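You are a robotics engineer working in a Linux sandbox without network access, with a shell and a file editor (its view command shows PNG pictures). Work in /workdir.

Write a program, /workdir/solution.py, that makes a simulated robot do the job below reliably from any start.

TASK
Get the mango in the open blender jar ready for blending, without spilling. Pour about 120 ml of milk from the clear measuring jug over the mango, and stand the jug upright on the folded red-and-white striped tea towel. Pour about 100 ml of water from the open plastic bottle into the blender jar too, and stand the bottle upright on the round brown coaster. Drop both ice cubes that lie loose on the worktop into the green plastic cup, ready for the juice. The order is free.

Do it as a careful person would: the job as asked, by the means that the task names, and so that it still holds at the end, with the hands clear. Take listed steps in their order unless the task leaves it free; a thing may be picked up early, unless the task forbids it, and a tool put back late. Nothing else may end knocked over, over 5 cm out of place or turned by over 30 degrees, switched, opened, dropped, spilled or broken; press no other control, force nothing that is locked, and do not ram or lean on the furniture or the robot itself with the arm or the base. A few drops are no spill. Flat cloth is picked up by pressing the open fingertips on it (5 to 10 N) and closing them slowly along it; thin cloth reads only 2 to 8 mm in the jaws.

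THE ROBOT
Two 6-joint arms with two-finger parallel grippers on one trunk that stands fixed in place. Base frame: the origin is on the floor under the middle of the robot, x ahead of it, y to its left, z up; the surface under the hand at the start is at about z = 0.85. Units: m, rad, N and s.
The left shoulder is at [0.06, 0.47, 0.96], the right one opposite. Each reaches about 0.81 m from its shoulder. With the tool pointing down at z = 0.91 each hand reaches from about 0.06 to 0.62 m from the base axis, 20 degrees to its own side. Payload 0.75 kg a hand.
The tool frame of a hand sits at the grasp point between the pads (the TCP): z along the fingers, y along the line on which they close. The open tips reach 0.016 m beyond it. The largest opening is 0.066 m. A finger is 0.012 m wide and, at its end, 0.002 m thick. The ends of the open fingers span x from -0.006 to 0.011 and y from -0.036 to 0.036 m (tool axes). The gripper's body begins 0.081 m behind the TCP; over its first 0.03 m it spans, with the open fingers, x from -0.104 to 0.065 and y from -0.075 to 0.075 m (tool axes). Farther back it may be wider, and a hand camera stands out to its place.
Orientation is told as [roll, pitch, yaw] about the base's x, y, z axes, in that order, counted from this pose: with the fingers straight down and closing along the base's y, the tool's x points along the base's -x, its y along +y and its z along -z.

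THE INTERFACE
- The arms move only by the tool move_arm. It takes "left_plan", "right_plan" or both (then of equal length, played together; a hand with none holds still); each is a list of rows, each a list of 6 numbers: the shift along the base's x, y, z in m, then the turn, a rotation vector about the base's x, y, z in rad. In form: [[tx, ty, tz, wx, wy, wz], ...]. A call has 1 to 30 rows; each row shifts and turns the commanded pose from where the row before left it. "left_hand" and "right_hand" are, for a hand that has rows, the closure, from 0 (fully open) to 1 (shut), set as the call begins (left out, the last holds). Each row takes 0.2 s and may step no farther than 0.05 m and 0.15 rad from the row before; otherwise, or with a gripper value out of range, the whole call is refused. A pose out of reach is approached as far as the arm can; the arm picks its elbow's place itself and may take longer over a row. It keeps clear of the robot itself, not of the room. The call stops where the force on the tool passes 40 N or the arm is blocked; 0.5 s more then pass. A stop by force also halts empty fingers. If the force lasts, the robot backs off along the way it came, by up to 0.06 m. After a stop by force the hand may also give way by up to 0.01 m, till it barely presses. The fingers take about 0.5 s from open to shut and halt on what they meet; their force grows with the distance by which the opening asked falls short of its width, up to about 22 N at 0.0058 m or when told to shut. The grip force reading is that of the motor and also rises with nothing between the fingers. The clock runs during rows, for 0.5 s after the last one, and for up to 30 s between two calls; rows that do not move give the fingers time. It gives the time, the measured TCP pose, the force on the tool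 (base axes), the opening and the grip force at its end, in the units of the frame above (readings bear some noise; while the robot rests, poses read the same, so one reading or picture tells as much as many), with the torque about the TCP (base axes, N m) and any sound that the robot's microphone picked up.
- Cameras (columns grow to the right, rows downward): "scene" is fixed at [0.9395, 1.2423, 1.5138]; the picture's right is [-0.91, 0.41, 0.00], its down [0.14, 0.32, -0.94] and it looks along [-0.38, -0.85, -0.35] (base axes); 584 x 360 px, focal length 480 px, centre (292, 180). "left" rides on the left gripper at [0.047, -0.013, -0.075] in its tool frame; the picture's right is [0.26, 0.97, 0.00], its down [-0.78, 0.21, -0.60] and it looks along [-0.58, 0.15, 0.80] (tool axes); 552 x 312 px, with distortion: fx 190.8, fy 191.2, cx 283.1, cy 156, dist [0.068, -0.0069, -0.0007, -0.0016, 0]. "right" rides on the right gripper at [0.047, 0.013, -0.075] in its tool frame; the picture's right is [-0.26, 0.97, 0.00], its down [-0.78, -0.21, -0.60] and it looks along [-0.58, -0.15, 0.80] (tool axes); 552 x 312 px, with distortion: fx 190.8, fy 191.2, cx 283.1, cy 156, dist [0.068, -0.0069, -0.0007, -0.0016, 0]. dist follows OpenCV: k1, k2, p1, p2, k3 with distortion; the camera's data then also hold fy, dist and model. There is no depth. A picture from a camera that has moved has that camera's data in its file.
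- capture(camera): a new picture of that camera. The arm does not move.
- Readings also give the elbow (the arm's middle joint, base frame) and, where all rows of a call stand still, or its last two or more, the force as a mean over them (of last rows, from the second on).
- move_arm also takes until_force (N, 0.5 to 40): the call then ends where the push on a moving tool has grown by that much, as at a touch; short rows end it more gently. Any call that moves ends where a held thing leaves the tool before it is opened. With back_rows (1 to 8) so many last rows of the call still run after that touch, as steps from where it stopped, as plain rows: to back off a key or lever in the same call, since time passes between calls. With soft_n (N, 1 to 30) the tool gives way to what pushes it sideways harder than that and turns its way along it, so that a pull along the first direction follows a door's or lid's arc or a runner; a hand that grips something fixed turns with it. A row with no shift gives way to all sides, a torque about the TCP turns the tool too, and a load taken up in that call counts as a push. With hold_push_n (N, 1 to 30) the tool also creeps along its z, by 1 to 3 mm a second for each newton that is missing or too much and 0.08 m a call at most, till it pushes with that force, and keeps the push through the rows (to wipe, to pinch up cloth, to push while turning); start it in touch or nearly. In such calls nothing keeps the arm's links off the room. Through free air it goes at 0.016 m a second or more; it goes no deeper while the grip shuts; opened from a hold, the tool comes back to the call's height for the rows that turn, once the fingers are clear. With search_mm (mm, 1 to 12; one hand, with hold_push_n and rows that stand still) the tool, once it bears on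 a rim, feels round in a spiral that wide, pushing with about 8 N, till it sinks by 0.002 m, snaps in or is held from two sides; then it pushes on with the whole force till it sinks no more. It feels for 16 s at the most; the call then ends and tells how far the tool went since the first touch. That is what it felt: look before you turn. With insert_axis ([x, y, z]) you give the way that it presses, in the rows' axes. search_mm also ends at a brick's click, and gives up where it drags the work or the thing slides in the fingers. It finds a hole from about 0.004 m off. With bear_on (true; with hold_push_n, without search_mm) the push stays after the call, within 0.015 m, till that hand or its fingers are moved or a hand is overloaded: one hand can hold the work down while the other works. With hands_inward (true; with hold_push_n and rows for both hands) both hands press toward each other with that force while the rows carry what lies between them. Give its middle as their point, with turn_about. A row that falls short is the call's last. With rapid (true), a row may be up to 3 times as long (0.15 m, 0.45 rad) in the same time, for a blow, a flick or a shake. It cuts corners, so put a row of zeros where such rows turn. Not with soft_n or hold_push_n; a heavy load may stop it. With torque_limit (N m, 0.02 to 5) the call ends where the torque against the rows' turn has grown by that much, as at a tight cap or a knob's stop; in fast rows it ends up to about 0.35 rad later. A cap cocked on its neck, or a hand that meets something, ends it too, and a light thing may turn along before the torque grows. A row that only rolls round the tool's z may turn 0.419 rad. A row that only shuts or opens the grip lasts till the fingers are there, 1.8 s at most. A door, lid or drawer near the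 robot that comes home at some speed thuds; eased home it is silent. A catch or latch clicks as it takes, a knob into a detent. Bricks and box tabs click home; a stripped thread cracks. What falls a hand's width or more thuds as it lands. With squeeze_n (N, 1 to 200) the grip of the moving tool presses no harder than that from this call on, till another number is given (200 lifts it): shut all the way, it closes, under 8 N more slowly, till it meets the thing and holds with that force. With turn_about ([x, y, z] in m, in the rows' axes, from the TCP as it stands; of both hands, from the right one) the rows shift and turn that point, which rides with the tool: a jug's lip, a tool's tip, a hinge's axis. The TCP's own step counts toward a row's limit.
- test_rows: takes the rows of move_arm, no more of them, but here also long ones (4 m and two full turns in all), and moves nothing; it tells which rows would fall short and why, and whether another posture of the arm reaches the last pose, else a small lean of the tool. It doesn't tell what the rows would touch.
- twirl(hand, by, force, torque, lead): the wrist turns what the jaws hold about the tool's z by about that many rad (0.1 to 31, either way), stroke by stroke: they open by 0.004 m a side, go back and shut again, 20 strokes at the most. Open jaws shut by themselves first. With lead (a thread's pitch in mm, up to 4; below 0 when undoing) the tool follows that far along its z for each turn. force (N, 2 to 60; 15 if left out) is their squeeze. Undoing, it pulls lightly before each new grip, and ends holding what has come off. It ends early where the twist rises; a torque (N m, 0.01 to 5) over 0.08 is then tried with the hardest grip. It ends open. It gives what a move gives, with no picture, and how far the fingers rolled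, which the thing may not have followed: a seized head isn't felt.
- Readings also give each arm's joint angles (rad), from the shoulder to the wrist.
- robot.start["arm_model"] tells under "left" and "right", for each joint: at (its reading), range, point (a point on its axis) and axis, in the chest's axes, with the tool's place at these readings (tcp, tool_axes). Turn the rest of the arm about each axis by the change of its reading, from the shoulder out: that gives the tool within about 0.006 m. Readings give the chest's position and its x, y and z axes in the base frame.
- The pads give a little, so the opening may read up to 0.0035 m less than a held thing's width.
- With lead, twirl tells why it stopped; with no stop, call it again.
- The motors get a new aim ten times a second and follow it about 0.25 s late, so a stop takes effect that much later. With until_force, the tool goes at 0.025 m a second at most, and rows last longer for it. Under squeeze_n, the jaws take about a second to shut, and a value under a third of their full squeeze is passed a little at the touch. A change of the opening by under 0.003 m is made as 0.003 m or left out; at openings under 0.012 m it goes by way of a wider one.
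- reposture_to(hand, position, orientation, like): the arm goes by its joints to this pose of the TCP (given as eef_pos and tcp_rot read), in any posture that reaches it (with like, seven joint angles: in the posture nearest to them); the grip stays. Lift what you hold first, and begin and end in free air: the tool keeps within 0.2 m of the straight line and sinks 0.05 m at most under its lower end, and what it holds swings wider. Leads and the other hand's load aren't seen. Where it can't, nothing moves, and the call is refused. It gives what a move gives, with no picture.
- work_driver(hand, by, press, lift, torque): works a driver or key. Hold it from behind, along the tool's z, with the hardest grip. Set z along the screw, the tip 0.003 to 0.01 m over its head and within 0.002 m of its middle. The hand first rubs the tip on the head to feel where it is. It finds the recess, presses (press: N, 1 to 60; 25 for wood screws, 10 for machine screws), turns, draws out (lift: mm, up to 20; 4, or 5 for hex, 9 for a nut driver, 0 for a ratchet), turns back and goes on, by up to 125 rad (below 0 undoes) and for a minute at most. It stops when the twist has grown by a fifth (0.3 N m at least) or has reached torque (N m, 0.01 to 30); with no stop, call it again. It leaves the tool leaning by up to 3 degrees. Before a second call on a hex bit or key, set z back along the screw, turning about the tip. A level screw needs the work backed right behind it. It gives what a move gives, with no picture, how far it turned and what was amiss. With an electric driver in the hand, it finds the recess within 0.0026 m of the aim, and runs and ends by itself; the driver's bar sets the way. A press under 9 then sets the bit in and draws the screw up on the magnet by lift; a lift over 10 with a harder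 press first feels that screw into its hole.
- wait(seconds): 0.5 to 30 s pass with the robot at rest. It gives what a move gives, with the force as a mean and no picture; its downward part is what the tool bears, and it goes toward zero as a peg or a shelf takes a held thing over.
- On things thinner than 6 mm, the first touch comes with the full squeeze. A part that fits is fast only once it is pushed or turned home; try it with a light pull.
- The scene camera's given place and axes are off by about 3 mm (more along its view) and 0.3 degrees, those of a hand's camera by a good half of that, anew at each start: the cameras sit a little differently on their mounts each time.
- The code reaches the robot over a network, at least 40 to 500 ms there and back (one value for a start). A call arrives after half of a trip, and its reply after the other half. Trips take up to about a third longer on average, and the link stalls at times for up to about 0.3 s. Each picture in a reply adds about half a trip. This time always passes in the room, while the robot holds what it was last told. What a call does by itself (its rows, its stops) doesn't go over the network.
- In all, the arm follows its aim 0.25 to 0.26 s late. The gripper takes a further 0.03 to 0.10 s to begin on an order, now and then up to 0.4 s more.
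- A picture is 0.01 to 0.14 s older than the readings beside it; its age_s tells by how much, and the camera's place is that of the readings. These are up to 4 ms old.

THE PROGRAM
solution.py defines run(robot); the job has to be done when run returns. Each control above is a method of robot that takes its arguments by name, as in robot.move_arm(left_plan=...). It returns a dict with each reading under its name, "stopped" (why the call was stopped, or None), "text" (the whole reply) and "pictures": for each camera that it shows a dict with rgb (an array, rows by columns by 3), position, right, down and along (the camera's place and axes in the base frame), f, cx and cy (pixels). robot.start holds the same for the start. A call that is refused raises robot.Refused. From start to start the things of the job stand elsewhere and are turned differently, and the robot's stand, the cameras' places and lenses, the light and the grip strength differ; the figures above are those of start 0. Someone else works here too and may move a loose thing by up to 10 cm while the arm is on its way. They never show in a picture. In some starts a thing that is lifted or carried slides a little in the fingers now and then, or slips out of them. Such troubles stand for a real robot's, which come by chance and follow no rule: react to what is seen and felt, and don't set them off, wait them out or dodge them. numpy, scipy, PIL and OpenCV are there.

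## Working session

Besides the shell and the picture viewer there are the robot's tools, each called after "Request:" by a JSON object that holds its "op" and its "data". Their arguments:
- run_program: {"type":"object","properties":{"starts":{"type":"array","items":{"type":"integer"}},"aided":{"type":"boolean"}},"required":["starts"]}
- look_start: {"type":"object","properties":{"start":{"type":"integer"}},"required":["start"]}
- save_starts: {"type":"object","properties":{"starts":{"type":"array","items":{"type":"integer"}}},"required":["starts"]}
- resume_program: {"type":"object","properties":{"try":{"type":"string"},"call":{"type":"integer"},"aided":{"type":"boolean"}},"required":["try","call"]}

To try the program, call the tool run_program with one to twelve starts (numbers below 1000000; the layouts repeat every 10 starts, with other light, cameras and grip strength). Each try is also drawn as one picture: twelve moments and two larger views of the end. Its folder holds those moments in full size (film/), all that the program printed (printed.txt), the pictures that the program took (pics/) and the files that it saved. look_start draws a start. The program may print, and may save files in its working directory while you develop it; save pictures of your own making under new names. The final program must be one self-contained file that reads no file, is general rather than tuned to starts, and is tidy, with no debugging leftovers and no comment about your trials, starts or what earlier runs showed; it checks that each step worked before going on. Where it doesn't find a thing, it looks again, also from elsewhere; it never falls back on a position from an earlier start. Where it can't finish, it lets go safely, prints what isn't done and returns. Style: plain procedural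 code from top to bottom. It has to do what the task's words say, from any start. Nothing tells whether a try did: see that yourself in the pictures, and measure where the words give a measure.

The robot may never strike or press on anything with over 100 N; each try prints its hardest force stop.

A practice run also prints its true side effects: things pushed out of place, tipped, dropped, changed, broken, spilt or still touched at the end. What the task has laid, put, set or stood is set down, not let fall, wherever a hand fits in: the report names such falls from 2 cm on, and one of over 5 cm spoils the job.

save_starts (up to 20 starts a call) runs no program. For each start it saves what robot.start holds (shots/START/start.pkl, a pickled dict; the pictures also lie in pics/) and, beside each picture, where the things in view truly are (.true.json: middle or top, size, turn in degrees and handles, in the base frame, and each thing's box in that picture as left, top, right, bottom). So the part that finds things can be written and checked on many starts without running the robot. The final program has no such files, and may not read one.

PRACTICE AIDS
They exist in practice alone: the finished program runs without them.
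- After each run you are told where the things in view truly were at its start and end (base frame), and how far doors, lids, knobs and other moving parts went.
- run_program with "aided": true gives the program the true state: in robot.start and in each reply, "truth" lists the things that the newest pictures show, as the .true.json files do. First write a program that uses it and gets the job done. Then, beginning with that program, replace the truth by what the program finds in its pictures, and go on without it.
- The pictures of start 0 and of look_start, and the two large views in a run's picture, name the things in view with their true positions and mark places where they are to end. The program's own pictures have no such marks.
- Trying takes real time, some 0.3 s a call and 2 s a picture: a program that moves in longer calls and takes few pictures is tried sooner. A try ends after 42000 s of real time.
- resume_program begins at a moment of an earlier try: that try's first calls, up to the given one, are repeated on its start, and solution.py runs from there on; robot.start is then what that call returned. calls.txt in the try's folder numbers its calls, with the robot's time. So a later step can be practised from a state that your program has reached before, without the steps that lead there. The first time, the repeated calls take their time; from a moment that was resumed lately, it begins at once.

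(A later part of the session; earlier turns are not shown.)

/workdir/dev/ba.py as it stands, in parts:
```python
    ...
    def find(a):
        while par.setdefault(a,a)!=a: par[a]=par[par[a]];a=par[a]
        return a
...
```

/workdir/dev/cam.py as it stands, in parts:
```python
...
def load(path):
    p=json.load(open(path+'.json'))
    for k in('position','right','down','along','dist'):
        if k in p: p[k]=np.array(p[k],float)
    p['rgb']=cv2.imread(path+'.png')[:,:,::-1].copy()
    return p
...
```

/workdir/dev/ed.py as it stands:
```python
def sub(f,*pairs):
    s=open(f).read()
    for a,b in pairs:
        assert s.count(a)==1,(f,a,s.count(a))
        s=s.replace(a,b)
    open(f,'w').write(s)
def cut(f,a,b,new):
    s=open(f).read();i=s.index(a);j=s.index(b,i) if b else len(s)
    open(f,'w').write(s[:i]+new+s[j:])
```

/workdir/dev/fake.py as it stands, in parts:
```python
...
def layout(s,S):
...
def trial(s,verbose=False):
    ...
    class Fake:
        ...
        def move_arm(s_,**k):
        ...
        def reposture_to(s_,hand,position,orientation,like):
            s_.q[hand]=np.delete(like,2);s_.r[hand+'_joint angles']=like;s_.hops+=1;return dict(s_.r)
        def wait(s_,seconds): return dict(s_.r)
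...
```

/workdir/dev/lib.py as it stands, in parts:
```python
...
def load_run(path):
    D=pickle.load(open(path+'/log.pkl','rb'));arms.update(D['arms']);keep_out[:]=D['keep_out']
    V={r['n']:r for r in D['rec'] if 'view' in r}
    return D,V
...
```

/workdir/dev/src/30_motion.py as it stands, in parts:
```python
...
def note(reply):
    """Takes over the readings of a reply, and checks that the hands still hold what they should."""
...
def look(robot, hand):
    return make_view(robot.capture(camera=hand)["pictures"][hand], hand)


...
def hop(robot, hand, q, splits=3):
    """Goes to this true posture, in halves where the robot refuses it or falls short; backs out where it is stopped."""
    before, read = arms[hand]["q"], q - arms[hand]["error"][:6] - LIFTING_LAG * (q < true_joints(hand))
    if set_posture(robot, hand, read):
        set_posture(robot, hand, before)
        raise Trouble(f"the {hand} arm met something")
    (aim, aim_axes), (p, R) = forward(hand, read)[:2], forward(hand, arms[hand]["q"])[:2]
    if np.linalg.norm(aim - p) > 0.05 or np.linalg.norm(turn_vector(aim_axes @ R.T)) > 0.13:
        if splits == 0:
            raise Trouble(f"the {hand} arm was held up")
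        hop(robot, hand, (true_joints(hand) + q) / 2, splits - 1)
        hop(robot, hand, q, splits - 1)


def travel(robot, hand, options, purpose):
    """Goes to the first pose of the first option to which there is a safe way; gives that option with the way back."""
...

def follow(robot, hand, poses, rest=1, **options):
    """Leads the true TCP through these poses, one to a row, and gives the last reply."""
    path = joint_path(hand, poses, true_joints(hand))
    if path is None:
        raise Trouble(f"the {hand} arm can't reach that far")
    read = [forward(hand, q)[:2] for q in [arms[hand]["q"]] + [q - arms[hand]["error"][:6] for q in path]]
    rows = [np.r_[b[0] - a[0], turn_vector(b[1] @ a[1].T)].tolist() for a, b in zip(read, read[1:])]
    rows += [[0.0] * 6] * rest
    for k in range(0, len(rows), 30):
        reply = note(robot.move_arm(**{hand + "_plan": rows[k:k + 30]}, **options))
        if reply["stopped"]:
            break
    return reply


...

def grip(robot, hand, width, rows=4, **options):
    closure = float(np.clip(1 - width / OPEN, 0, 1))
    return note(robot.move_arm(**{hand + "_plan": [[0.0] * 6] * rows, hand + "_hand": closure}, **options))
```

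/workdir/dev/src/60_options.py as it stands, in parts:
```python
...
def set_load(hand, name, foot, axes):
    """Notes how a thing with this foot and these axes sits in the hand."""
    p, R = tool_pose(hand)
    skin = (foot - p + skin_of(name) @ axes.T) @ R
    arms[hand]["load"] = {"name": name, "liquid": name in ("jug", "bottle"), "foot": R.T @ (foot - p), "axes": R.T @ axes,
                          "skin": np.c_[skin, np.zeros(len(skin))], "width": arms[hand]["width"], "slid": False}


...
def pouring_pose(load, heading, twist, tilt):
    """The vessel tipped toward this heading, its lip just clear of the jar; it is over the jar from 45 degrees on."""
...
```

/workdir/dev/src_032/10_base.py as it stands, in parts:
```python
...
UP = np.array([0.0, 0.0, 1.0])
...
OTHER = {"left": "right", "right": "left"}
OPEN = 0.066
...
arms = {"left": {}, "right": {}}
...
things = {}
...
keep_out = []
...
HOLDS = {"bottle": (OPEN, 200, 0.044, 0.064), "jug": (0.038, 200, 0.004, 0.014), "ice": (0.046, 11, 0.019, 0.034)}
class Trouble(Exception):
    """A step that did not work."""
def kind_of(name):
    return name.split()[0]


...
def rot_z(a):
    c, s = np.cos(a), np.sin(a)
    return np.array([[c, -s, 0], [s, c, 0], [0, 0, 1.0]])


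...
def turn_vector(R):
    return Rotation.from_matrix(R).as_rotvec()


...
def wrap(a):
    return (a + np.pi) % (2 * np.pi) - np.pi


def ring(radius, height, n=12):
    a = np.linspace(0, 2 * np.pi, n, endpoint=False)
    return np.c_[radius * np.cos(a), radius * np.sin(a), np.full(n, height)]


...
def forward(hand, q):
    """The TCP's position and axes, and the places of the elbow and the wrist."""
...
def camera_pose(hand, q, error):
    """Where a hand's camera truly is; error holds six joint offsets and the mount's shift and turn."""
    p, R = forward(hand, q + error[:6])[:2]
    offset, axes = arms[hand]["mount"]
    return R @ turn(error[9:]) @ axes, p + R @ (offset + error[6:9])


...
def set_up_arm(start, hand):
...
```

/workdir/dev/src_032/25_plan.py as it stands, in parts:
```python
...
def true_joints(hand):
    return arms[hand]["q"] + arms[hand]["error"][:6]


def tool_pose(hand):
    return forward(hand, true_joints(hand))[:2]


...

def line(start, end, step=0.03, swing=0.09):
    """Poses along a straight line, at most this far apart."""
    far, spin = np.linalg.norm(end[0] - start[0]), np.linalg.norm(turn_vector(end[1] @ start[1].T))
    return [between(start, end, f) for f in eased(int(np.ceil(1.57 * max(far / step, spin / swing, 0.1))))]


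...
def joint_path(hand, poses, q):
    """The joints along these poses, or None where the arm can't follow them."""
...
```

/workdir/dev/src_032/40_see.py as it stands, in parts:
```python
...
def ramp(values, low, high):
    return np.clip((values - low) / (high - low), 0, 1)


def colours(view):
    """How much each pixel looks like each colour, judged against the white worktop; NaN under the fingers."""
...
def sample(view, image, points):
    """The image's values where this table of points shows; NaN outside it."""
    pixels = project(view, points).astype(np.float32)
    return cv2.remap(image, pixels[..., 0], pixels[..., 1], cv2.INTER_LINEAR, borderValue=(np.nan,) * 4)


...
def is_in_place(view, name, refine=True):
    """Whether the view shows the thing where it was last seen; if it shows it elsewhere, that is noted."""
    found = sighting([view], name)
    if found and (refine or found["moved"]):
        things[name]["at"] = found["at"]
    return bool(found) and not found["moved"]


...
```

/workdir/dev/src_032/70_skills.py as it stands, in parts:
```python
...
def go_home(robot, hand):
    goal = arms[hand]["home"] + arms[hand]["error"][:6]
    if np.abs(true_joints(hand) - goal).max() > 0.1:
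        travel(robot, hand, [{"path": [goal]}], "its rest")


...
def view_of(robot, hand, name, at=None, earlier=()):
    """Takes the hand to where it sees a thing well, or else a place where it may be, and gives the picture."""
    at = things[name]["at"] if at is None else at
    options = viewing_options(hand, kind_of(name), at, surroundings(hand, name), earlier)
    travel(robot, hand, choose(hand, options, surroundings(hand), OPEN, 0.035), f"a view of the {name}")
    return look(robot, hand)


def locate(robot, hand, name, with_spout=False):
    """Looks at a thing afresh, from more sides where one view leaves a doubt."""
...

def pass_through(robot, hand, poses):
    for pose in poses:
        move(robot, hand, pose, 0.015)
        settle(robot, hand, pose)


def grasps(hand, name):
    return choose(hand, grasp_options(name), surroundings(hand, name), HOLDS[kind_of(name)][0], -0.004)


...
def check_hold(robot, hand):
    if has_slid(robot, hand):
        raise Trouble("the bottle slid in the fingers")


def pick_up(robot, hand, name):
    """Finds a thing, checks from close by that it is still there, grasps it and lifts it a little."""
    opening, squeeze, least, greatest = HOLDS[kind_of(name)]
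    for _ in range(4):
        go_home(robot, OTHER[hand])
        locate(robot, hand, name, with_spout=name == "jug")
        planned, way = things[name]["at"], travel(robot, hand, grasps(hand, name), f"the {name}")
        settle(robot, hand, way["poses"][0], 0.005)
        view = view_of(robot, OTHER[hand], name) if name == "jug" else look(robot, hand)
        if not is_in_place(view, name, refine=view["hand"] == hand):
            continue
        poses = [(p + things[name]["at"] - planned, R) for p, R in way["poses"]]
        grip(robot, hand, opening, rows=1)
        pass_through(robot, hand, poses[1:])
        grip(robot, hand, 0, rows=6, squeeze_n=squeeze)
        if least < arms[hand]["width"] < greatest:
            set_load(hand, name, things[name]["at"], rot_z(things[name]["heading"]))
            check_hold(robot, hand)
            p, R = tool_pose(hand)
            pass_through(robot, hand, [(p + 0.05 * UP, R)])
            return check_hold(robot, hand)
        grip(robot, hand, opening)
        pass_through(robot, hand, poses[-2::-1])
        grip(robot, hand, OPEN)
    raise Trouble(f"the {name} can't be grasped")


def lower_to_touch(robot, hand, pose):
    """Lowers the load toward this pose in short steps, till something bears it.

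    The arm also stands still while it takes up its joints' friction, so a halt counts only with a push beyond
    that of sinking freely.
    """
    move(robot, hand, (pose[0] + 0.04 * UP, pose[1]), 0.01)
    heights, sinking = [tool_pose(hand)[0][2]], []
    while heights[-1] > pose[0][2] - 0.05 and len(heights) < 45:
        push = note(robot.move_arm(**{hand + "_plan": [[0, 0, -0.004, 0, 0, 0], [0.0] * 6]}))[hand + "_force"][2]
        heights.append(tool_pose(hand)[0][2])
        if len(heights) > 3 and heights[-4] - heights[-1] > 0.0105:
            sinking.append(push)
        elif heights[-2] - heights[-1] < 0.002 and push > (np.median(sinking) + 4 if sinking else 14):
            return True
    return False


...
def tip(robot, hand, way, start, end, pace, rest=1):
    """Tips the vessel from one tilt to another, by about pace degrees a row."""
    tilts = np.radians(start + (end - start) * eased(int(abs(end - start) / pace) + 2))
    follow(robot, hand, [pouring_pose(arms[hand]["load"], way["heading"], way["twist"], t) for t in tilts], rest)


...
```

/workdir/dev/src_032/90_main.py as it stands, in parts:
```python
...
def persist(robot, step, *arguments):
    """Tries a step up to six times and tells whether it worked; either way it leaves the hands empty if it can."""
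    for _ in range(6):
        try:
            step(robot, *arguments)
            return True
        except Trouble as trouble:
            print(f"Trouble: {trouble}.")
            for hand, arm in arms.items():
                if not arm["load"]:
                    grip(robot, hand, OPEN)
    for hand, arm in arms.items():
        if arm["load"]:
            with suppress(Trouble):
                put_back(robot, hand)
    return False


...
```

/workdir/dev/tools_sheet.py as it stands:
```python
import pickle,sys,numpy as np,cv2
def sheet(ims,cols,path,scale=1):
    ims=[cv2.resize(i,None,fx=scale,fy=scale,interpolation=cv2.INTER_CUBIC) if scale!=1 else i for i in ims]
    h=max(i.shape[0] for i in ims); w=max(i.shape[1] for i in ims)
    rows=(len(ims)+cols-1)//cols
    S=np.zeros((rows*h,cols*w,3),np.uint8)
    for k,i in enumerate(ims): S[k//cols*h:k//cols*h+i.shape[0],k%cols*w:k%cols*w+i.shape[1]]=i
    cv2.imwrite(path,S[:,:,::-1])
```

```bash
cd /workdir/dev; export OMP_NUM_THREADS=1 OPENBLAS_NUM_THREADS=1; python3 - <<'E'
from ed import *
cut('src/30_motion.py','def follow(','def grip(','''def follow(robot, hand, poses, rest=1):
    """Leads the true TCP through these poses, one to a row; tells whether it got there without being stopped."""
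    path = joint_path(hand, line(tool_pose(hand), poses[0], 0.048, 0.14) + poses[1:], true_joints(hand))
    if path is None:
        raise Trouble(f"the {hand} arm can't reach that far")
    read = [forward(hand, q)[:2] for q in [arms[hand]["q"]] + [q - arms[hand]["error"][:6] for q in path]]
    rows = [np.r_[b[0] - a[0], turn_vector(b[1] @ a[1].T)].tolist() for a, b in zip(read, read[1:])]
    rows += [[0.0] * 6] * rest
    for k in range(0, len(rows), 30):
        if note(robot.move_arm(**{hand + "_plan": rows[k:k + 30]}))["stopped"]:
            return False
    return True


def move(robot, hand, pose, step=0.02):
    return follow(robot, hand, line(tool_pose(hand), pose, step, 0.07))


def settle(robot, hand, pose, tolerance=0.002):
    """Takes up what the joints' friction and sag have left between the tool and this pose."""
    for _ in range(3):
        far, spin = apart(tool_pose(hand), pose)
        if (far < tolerance and spin < 8 * tolerance) or not move(robot, hand, pose):
            break


def pass_through(robot, hand, poses):
    """Moves slowly to each pose in turn; tells whether it got to the last without being stopped."""
    for pose in poses:
        if not move(robot, hand, pose, 0.015):
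            return False
        settle(robot, hand, pose)
    return True


''')
sub('src/30_motion.py',('''    (aim, aim_axes), (p, R) = forward(hand, read)[:2], forward(hand, arms[hand]["q"])[:2]
    if np.linalg.norm(aim - p) > 0.05 or np.linalg.norm(turn_vector(aim_axes @ R.T)) > 0.13:
''','''    far, spin = apart(forward(hand, read), forward(hand, arms[hand]["q"]))
    if far > 0.05 or spin > 0.13:
'''))
sub('src/25_plan.py',('''def line(start, end, step=0.03, swing=0.09):''','''def apart(start, end):
    """The distance and the angle between two poses."""
    return np.linalg.norm(end[0] - start[0]), np.linalg.norm(turn_vector(end[1] @ start[1].T))


def line(start, end, step, swing):'''),('''    far, spin = np.linalg.norm(end[0] - start[0]), np.linalg.norm(turn_vector(end[1] @ start[1].T))
''','''    far, spin = apart(start, end)
'''))
cut('src/70_skills.py','def pass_through','def grasps','')
cut('src/70_skills.py','def pick_up','def lower_to_touch','''def close_on(robot, hand, name, poses):
    """Brings the fingers round a thing and shuts them; tells whether they hold it well, and backs out if not."""
    opening, squeeze, least, greatest = HOLDS[kind_of(name)]
    grip(robot, hand, opening, rows=1)
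    if pass_through(robot, hand, poses[1:]):
        grip(robot, hand, 0, rows=6, squeeze_n=squeeze)
        if least < arms[hand]["width"] < greatest:
            return True
        grip(robot, hand, opening)
    pass_through(robot, hand, poses[-2::-1])
    grip(robot, hand, OPEN)
    return False


def pick_up(robot, hand, name):
    """Finds a thing, checks from close by that it is still there, grasps it and lifts it a little."""
    for _ in range(4):
        go_home(robot, OTHER[hand])
        locate(robot, hand, name, with_spout=name == "jug")
        planned, way = things[name]["at"], travel(robot, hand, grasps(hand, name), f"the {name}")
        settle(robot, hand, way["poses"][0], 0.005)
        view = view_of(robot, OTHER[hand], name) if name == "jug" else look(robot, hand)
        if not is_in_place(view, name, refine=view["hand"] == hand):
            go_home(robot, OTHER[hand])
            for q in way["back"]:
                hop(robot, hand, q)
        elif close_on(robot, hand, name, [(p + things[name]["at"] - planned, R) for p, R in way["poses"]]):
            set_load(hand, name, things[name]["at"], rot_z(things[name]["heading"]))
            check_hold(robot, hand)
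            p, R = tool_pose(hand)
            pass_through(robot, hand, [(p + 0.05 * UP, R)])
            return check_hold(robot, hand)
    raise Trouble(f"the {name} can't be grasped")


''')
sub('src/70_skills.py',('''    follow(robot, hand, [pouring_pose(arms[hand]["load"], way["heading"], way["twist"], t) for t in tilts], rest)
''','''    if not follow(robot, hand, [pouring_pose(arms[hand]["load"], way["heading"], way["twist"], t) for t in tilts], rest):
        raise Trouble(f"the {hand} arm met something")
'''))
sub('src/90_main.py',('except Trouble as trouble:','except (Trouble, robot.Refused) as trouble:'))
sub('fake.py',("s_.hops+=1;return dict(s_.r)","s_.hops+=1;return dict(s_.r,stopped=None)"))
E
python3 fake.py 0 10; time python3 fake.py 10 70
```

```text
0 jug [-0.17 -0.26] handle 98 hops 58 pics 62 t 9 
1 jug [-0.2  -0.31] handle 84 hops 53 pics 62 t 12 
2 jug [-0.15 -0.25] handle 158 hops 57 pics 62 t 8 
3 jug [-0.17 -0.22] handle -31 hops 56 pics 62 t 10 
4 jug [-0.17 -0.25] handle 97 hops 54 pics 62 t 10 
5 jug [-0.14 -0.26] handle -40 hops 48 pics 62 t 12 
6 jug [-0.15 -0.21] handle 173 hops 53 pics 62 t 8 
7 jug [-0.17 -0.28] handle 130 hops 56 pics 62 t 8 
8 jug [-0.18 -0.3 ] handle -9 hops 55 pics 62 t 10 
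9 jug [-0.14 -0.29] handle 124 hops 60 pics 62 t 9 
0 of 10 had trouble
20 jug [-0.15 -0.24] handle 85 hops 35 pics 43 t 10 ['Trouble: the right arm finds no safe way to the jug.', 'Not done: pouring 120 ml of milk; standing the jug on the towel.']
30 jug [-0.19 -0.25] handle 75 hops 39 pics 43 t 10 ['Trouble: the right arm finds no safe way to the jug.', 'Not done: pouring 120 ml of milk; standing the jug on the towel.']
41 jug [-0.15 -0.22] handle 62 hops 37 pics 43 t 9 ['Trouble: the right arm finds no safe way to the jug.', 'Not done: pouring 120 ml of milk; standing the jug on the towel.']
44 jug [-0.14 -0.27] handle 66 hops 37 pics 43 t 11 ['Trouble: the right arm finds no safe way to the jug.', 'Not done: pouring 120 ml of milk; standing the jug on the towel.']
4 of 60 had trouble
real	5m5.173s
user	9m38.645s
sys	0m0.280s
```

```bash
cd /workdir/dev; export OMP_NUM_THREADS=1 OPENBLAS_NUM_THREADS=1; cat > /tmp/h8.py <<'E'
import sys,types,glob,pickle,numpy as np
sys.path.insert(0,'/workdir/dev');import fake
for src in ('src_032','src'):
  for s in list(range(10))+[20,30,41,44]:
    S=types.ModuleType('s')
    for f in sorted(glob.glob('/workdir/dev/%s/*.py'%src)): exec(compile(open(f).read(),f,'exec'),S.__dict__)
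    th=fake.layout(s,S);st=pickle.load(open(f'/workdir/shots/{s%10}/start.pkl','rb'))
    for h in S.arms:S.set_up_arm(st,h)
    S.things.update(th);S.keep_out[:]=th['jar']['at']+S.CROWDED;S.things['bottle']['at']=th['coaster']['at']
    o='%s %d handle %.0f cup-jug %s'%(src,s,np.degrees(S.wrap(th['jug']['heading']+np.pi)),(th['cup']['at']-th['jug']['at'])[:2].round(2))
    for drop in (None,'cup'):
        S.things.pop(drop,0)
        for h in ('right','left'):
            G=S.grasps(h,'jug');o+=' | %s %s'%(h[0],G and '%.2f gap %.0f'%(G[0]['cost'],G[0]['gap']*1000))
    print(o)
E
python3 /tmp/h8.py
```

```text
src_032 0 handle 98 cup-jug [-0.   0.2] | r 0.76 gap 27 | l 1.03 gap 27 | r 0.66 gap 71 | l 0.93 gap 71
src_032 1 handle 84 cup-jug [-0.02  0.29] | r 0.66 gap 70 | l [] | r 0.66 gap 71 | l []
src_032 2 handle 158 cup-jug [0.02 0.18] | r 1.26 gap 66 | l [] | r 1.26 gap 66 | l 0.97 gap 45
src_032 3 handle -31 cup-jug [-0.05  0.17] | r 0.77 gap 30 | l [] | r 0.77 gap 30 | l []
src_032 4 handle 97 cup-jug [-0.03  0.19] | r 2.80 gap 9 | l [] | r 0.70 gap 71 | l []
src_032 5 handle -40 cup-jug [-0.07  0.17] | r 0.92 gap 33 | l [] | r 0.92 gap 33 | l []
src_032 6 handle 173 cup-jug [-0.04  0.19] | r 0.81 gap 71 | l [] | r 0.81 gap 71 | l 0.63 gap 71
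src_032 7 handle 130 cup-jug [0.03 0.21] | r 0.94 gap 71 | l [] | r 0.94 gap 71 | l []
src_032 8 handle -9 cup-jug [0.02 0.26] | r 0.86 gap 27 | l [] | r 0.86 gap 27 | l []
src_032 9 handle 124 cup-jug [-0.05  0.26] | r 0.98 gap 71 | l [] | r 0.98 gap 71 | l []
src_032 20 handle 85 cup-jug [-0.03  0.18] | r [] | l [] | r 0.61 gap 71 | l 0.62 gap 71
src_032 30 handle 75 cup-jug [0.03 0.17] | r 7.47 gap -3 | l [] | r 0.60 gap 71 | l 0.63 gap 71
src_032 41 handle 62 cup-jug [0.03 0.16] | r [] | l [] | r 0.60 gap 70 | l 0.67 gap 70
src_032 44 handle 66 cup-jug [-0.07  0.19] | r [] | l [] | r 0.60 gap 71 | l 2.61 gap 63
src 0 handle 98 cup-jug [-0.   0.2] | r 0.79 gap 27 | l 1.09 gap 27 | r 0.65 gap 81 | l 0.96 gap 81
src 1 handle 84 cup-jug [-0.02  0.29] | r 0.65 gap 72 | l [] | r 0.65 gap 81 | l []
src 2 handle 158 cup-jug [0.02 0.18] | r 1.22 gap 69 | l 6.64 gap -3 | r 1.22 gap 69 | l 0.99 gap 44
src 3 handle -31 cup-jug [-0.05  0.17] | r 0.76 gap 39 | l [] | r 0.76 gap 39 | l []
src 4 handle 97 cup-jug [-0.03  0.19] | r 2.82 gap 9 | l [] | r 0.69 gap 81 | l []
src 5 handle -40 cup-jug [-0.07  0.17] | r 0.89 gap 33 | l [] | r 0.89 gap 33 | l []
src 6 handle 173 cup-jug [-0.04  0.19] | r 0.80 gap 79 | l [] | r 0.80 gap 79 | l 0.63 gap 81
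src 7 handle 130 cup-jug [0.03 0.21] | r 0.94 gap 78 | l [] | r 0.94 gap 78 | l []
src 8 handle -9 cup-jug [0.02 0.26] | r 0.71 gap 35 | l [] | r 0.71 gap 35 | l []
src 9 handle 124 cup-jug [-0.05  0.26] | r 0.97 gap 81 | l [] | r 0.97 gap 81 | l []
src 20 handle 85 cup-jug [-0.03  0.18] | r [] | l [] | r 0.60 gap 81 | l 0.62 gap 81
src 30 handle 75 cup-jug [0.03 0.17] | r [] | l [] | r 0.60 gap 81 | l 0.62 gap 81
src 41 handle 62 cup-jug [0.03 0.16] | r [] | l [] | r 0.59 gap 70 | l 0.66 gap 70
src 44 handle 66 cup-jug [-0.07  0.19] | r [] | l [] | r 0.59 gap 81 | l 2.60 gap 73
```

```bash
cd /workdir; python3 - <<'E'
import glob,re,numpy as np
for d in sorted(glob.glob('runs/02[01]*')+glob.glob('runs/03[12]*'),key=lambda d:(d[-1],d[-2])):
    L=open(d+'/log.txt').read()
    i=L.find('right -> the jar')
    if i<0: continue
    a=re.findall(r"level ([\d.]+) \[",L[:i]);b=re.findall(r"level ([\d.]+) \[",L[i:])
    if a: print(d[5:],a[0],a[-1],'|',b[0],b[-1],' rise %.1f %.1f'%(float(a[-1])-float(a[0]),float(b[-1])-float(b[0])),re.findall(r'Poured (\d+)',open(d+'/printed.txt').read()))
E
python3 -c "
import json,glob
print(open(glob.glob('/workdir/shots/0/pics/*scene*.true.json')[0]).read()[:900])"
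```

```text
020_start20 109.8 128.7 | 134.4 151.9  rise 18.9 17.5 ['100', '121']
021_start30 113.3 131.6 | 132.8 149.8  rise 18.3 17.0 ['97', '117']
032_start40 114.3 132.6 | 135.1 152.2  rise 18.3 17.1 ['99', '119']
032_start11 110.9 130.7 | 134.0 151.5  rise 19.8 17.5 ['105', '121']
020_start21 113.4 132.2 | 133.2 150.4  rise 18.8 17.2 ['101', '119']
021_start31 114.0 132.3 | 131.2 148.9  rise 18.3 17.7 ['98', '120']
032_start41 113.3 132.4 | 133.9 151.1  rise 19.1 17.2 ['102', '119']
031_start41 110.5 130.0 | 135.5 153.1  rise 19.5 17.6 ['102', '123']
020_start22 114.7 132.9 | 131.8 148.9  rise 18.2 17.1 ['99', '117']
021_start32 113.8 133.0 | 132.2 149.7  rise 19.2 17.5 ['104', '120']
032_start32 113.3 133.2 | 132.3 149.7  rise 19.9 17.4 ['108', '120']
031_start42 112.4 132.1 | 133.0 150.2  rise 19.7 17.2 ['105', '118']
020_start23 111.3 131.2 | 131.7 149.4  rise 19.9 17.7 ['106', '121']
021_start33 112.5 131.8 | 130.5 148.0  rise 19.3 17.5 ['102', '120']
032_start43 110.9 130.3 | 130.1 147.5  rise 19.4 17.4 ['103', '119']
020_start24 113.1 131.8 | 130.9 148.4  rise 18.7 17.5 ['99', '119']
021_start34 111.2 130.5 | 131.5 149.2  rise 19.3 17.7 ['102', '120']
031_start44 113.6 131.6 | 130.3 148.4  rise 18.0 18.1 ['96', '123']
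020_start25 111.5 130.9 | 132.2 149.9  rise 19.4 17.7 ['102', '121']
021_start35 113.3 132.4 | 131.7 149.1  rise 19.1 17.4 ['102', '119']
031_start45 113.1 132.0 | 132.3 150.2  rise 18.9 17.9 ['101', '123']
020_start26 112.5 131.0 | 129.5 147.3  rise 18.5 17.8 ['97', '121']
021_start36 111.0 130.8 | 131.1 148.1  rise 19.8 17.0 ['105', '117']
031_start46 112.2 131.3 | 132.8 150.6  rise 19.1 17.8 ['101', '123']
020_start27 112.8 132.4 | 132.6 149.8  rise 19.6 17.2 ['105', '119']
021_start37 111.3 130.5 | 131.8 149.4  rise 19.2 17.6 ['101', '120']
031_start47 112.0 130.3 | 132.2 149.9  rise 18.3 17.7 ['96', '121']
020_start28 111.3 129.5 | 129.9 147.8  rise 18.2 17.9 ['95', '122']
021_start38 110.5 129.2 | 129.3 146.9  rise 18.7 17.6 ['98', '120']
032_start48 110.8 130.4 | 129.5 147.7  rise 19.6 18.2 ['104', '124']
020_start29 113.0 132.3 | 133.9 151.3  rise 19.3 17.4 ['103', '120']
021_start39 113.5 132.5 | 132.5 150.2  rise 19.0 17.7 ['102', '122']
032_start49 114.9 133.0 | 132.0 149.6  rise 18.1 17.6 ['99', '120']
{"time_s": 0.0, "things": [{"name": "measuring jug", "centre": [0.304, -0.139, 0.922], "size": [0.173, 0.12, 0.145], "yaw": 98.0, "tilt": 0, "foot_top_z": [0.85, 0.995], "handles": [[0.293, -0.059, 0.93]], "box": [277, 158, 314, 210]}, {"name": "blender jar", "centre": [0.48, 0.076, 0.966], "size": [0.176, 0.124, 0.232], "yaw": -90.0, "tilt": 0, "foot_top_z": [0.85, 1.082], "handles": [[0.48, -0.005, 1.0]], "box": [252, 161, 299, 254]}, {"name": "folded tea towel", "centre": [0.611, -0.185, 0.858], "size": [0.158, 0.164, 0.017], "yaw": 92.0, "tilt": 0, "foot_top_z": [0.849, 0.867], "box": [177, 201, 237, 223]}, {"name": "water bottle", "centre": [0.462, 0.243, 0.956], "size": [0.064, 0.064, 0.213], "yaw": 5.0, "tilt": 0, "foot_top_z": [0.85, 1.063], "box": [291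, 192, 316, 273]}, {"name": "coaster", "centre": [0.423, 0.491, 0.853], "size": [0.1, 0.1, 0.006], "yaw": 80.0, "tilt": 0, "foot_
```

```bash
cd /workdir/dev; export OMP_NUM_THREADS=1 OPENBLAS_NUM_THREADS=1; cat > /tmp/h9.py <<'E'
exec(open('/workdir/dev/lib.py').read())
def handle_heading(views, at):
    """Where the jar's dark handle points."""
    points = at + np.array([ring(0.099, height, 180) for height in np.linspace(0.11, 0.2, 6)])
    light = np.array([sample(view, colours(view)["light"], points) for view in views])
    darkness = np.nansum(ramp(light, -0.2, -0.8), (0, 1)) / (np.isfinite(light).sum((0, 1)) + 6)
    return np.radians(2 * darkness.argmax()),darkness
for key in sorted(glob.glob('/workdir/runs/0[23][012]*/log.pkl')):
    D,V=load_run(key[:-8]);at=list(V.values())[16]['things']['jar']['at'];V=[r['view'] for r in V.values()][:16]
    for v in V: v['R'],v['t']=camera_pose(v['hand'],v['q'],arms[v['hand']]['error'])
    h,d=handle_heading(V,at);print(key[-10:-8],'%.0f %.2f %.2f'%(np.degrees(h),d.max(),np.roll(d,-d.argmax())[10:-10].max()),end=' | ')
E
python3 /tmp/h9.py
```

```text
20 268 0.79 0.52 | 22 270 0.83 0.51 | 23 270 0.70 0.51 | 24 272 0.69 0.57 | 25 268 0.80 0.47 | 26 268 0.65 0.51 | 28 272 0.78 0.50 | 30 272 0.78 0.55 | 31 270 0.75 0.55 | 33 268 0.76 0.54 | 34 268 0.83 0.57 | 36 268 0.63 0.51 | 37 268 0.68 0.58 | 38 274 0.78 0.49 | 39 266 0.70 0.52 | 40 266 0.80 0.52 | 41 268 0.73 0.55 | 42 270 0.83 0.52 | 43 270 0.68 0.56 | 44 272 0.73 0.58 | 45 270 0.83 0.51 | 46 268 0.68 0.50 | 47 268 0.72 0.54 | 48 268 0.80 0.51 | 49 266 0.70 0.52 | 11 270 0.67 0.55 | 32 270 0.81 0.51 | 40 268 0.78 0.52 | 41 268 0.71 0.56 | 43 270 0.71 0.58 | 48 270 0.76 0.52 | 49 268 0.70 0.53 | 
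```

```bash
cd /workdir; ls dev dev/src; wc -l dev/src/*; cat dev/mk.sh
```

```text
dev:
anom.sh
ba.py
cache.py
cam.py
chk.py
devcal.py
devcal_extra.py
devlog.py
ed.py
fake.py
held_031.pkl
helddata.py
icedata.py
kin.py
layouts.pkl
lib.py
mk.sh
mkcal.py
p1.py
p2.py
p3.py
p4.py
p5.py
p6.py
probe_cal.py
probe_hold.py
probe_survey.py
sfm.py
src
src_019
src_020
src_021
src_031
src_032
stress.py
survey_def.py
t1.py
t2.py
t3.py
t_cal.py
t_close.py
t_see.py
t_survey.py
tools_sheet.py

dev/src:
10_base.py
20_calib.py
25_plan.py
30_motion.py
40_see.py
60_options.py
70_skills.py
90_main.py
  201 dev/src/10_base.py
  137 dev/src/20_calib.py
  187 dev/src/25_plan.py
   93 dev/src/30_motion.py
  242 dev/src/40_see.py
  135 dev/src/60_options.py
  301 dev/src/70_skills.py
  103 dev/src/90_main.py
 1399 total
#!/bin/bash
# mk.sh [extra.py] : dev program = src parts + logging ; mk.sh final : the parts alone
cd /workdir/dev
if [ "$1" == final ]; then cat src/*.py > ../solution.py; else cat src/*.py $1 devlog.py > ../solution.py; fi
python3 -m py_compile ../solution.py
```

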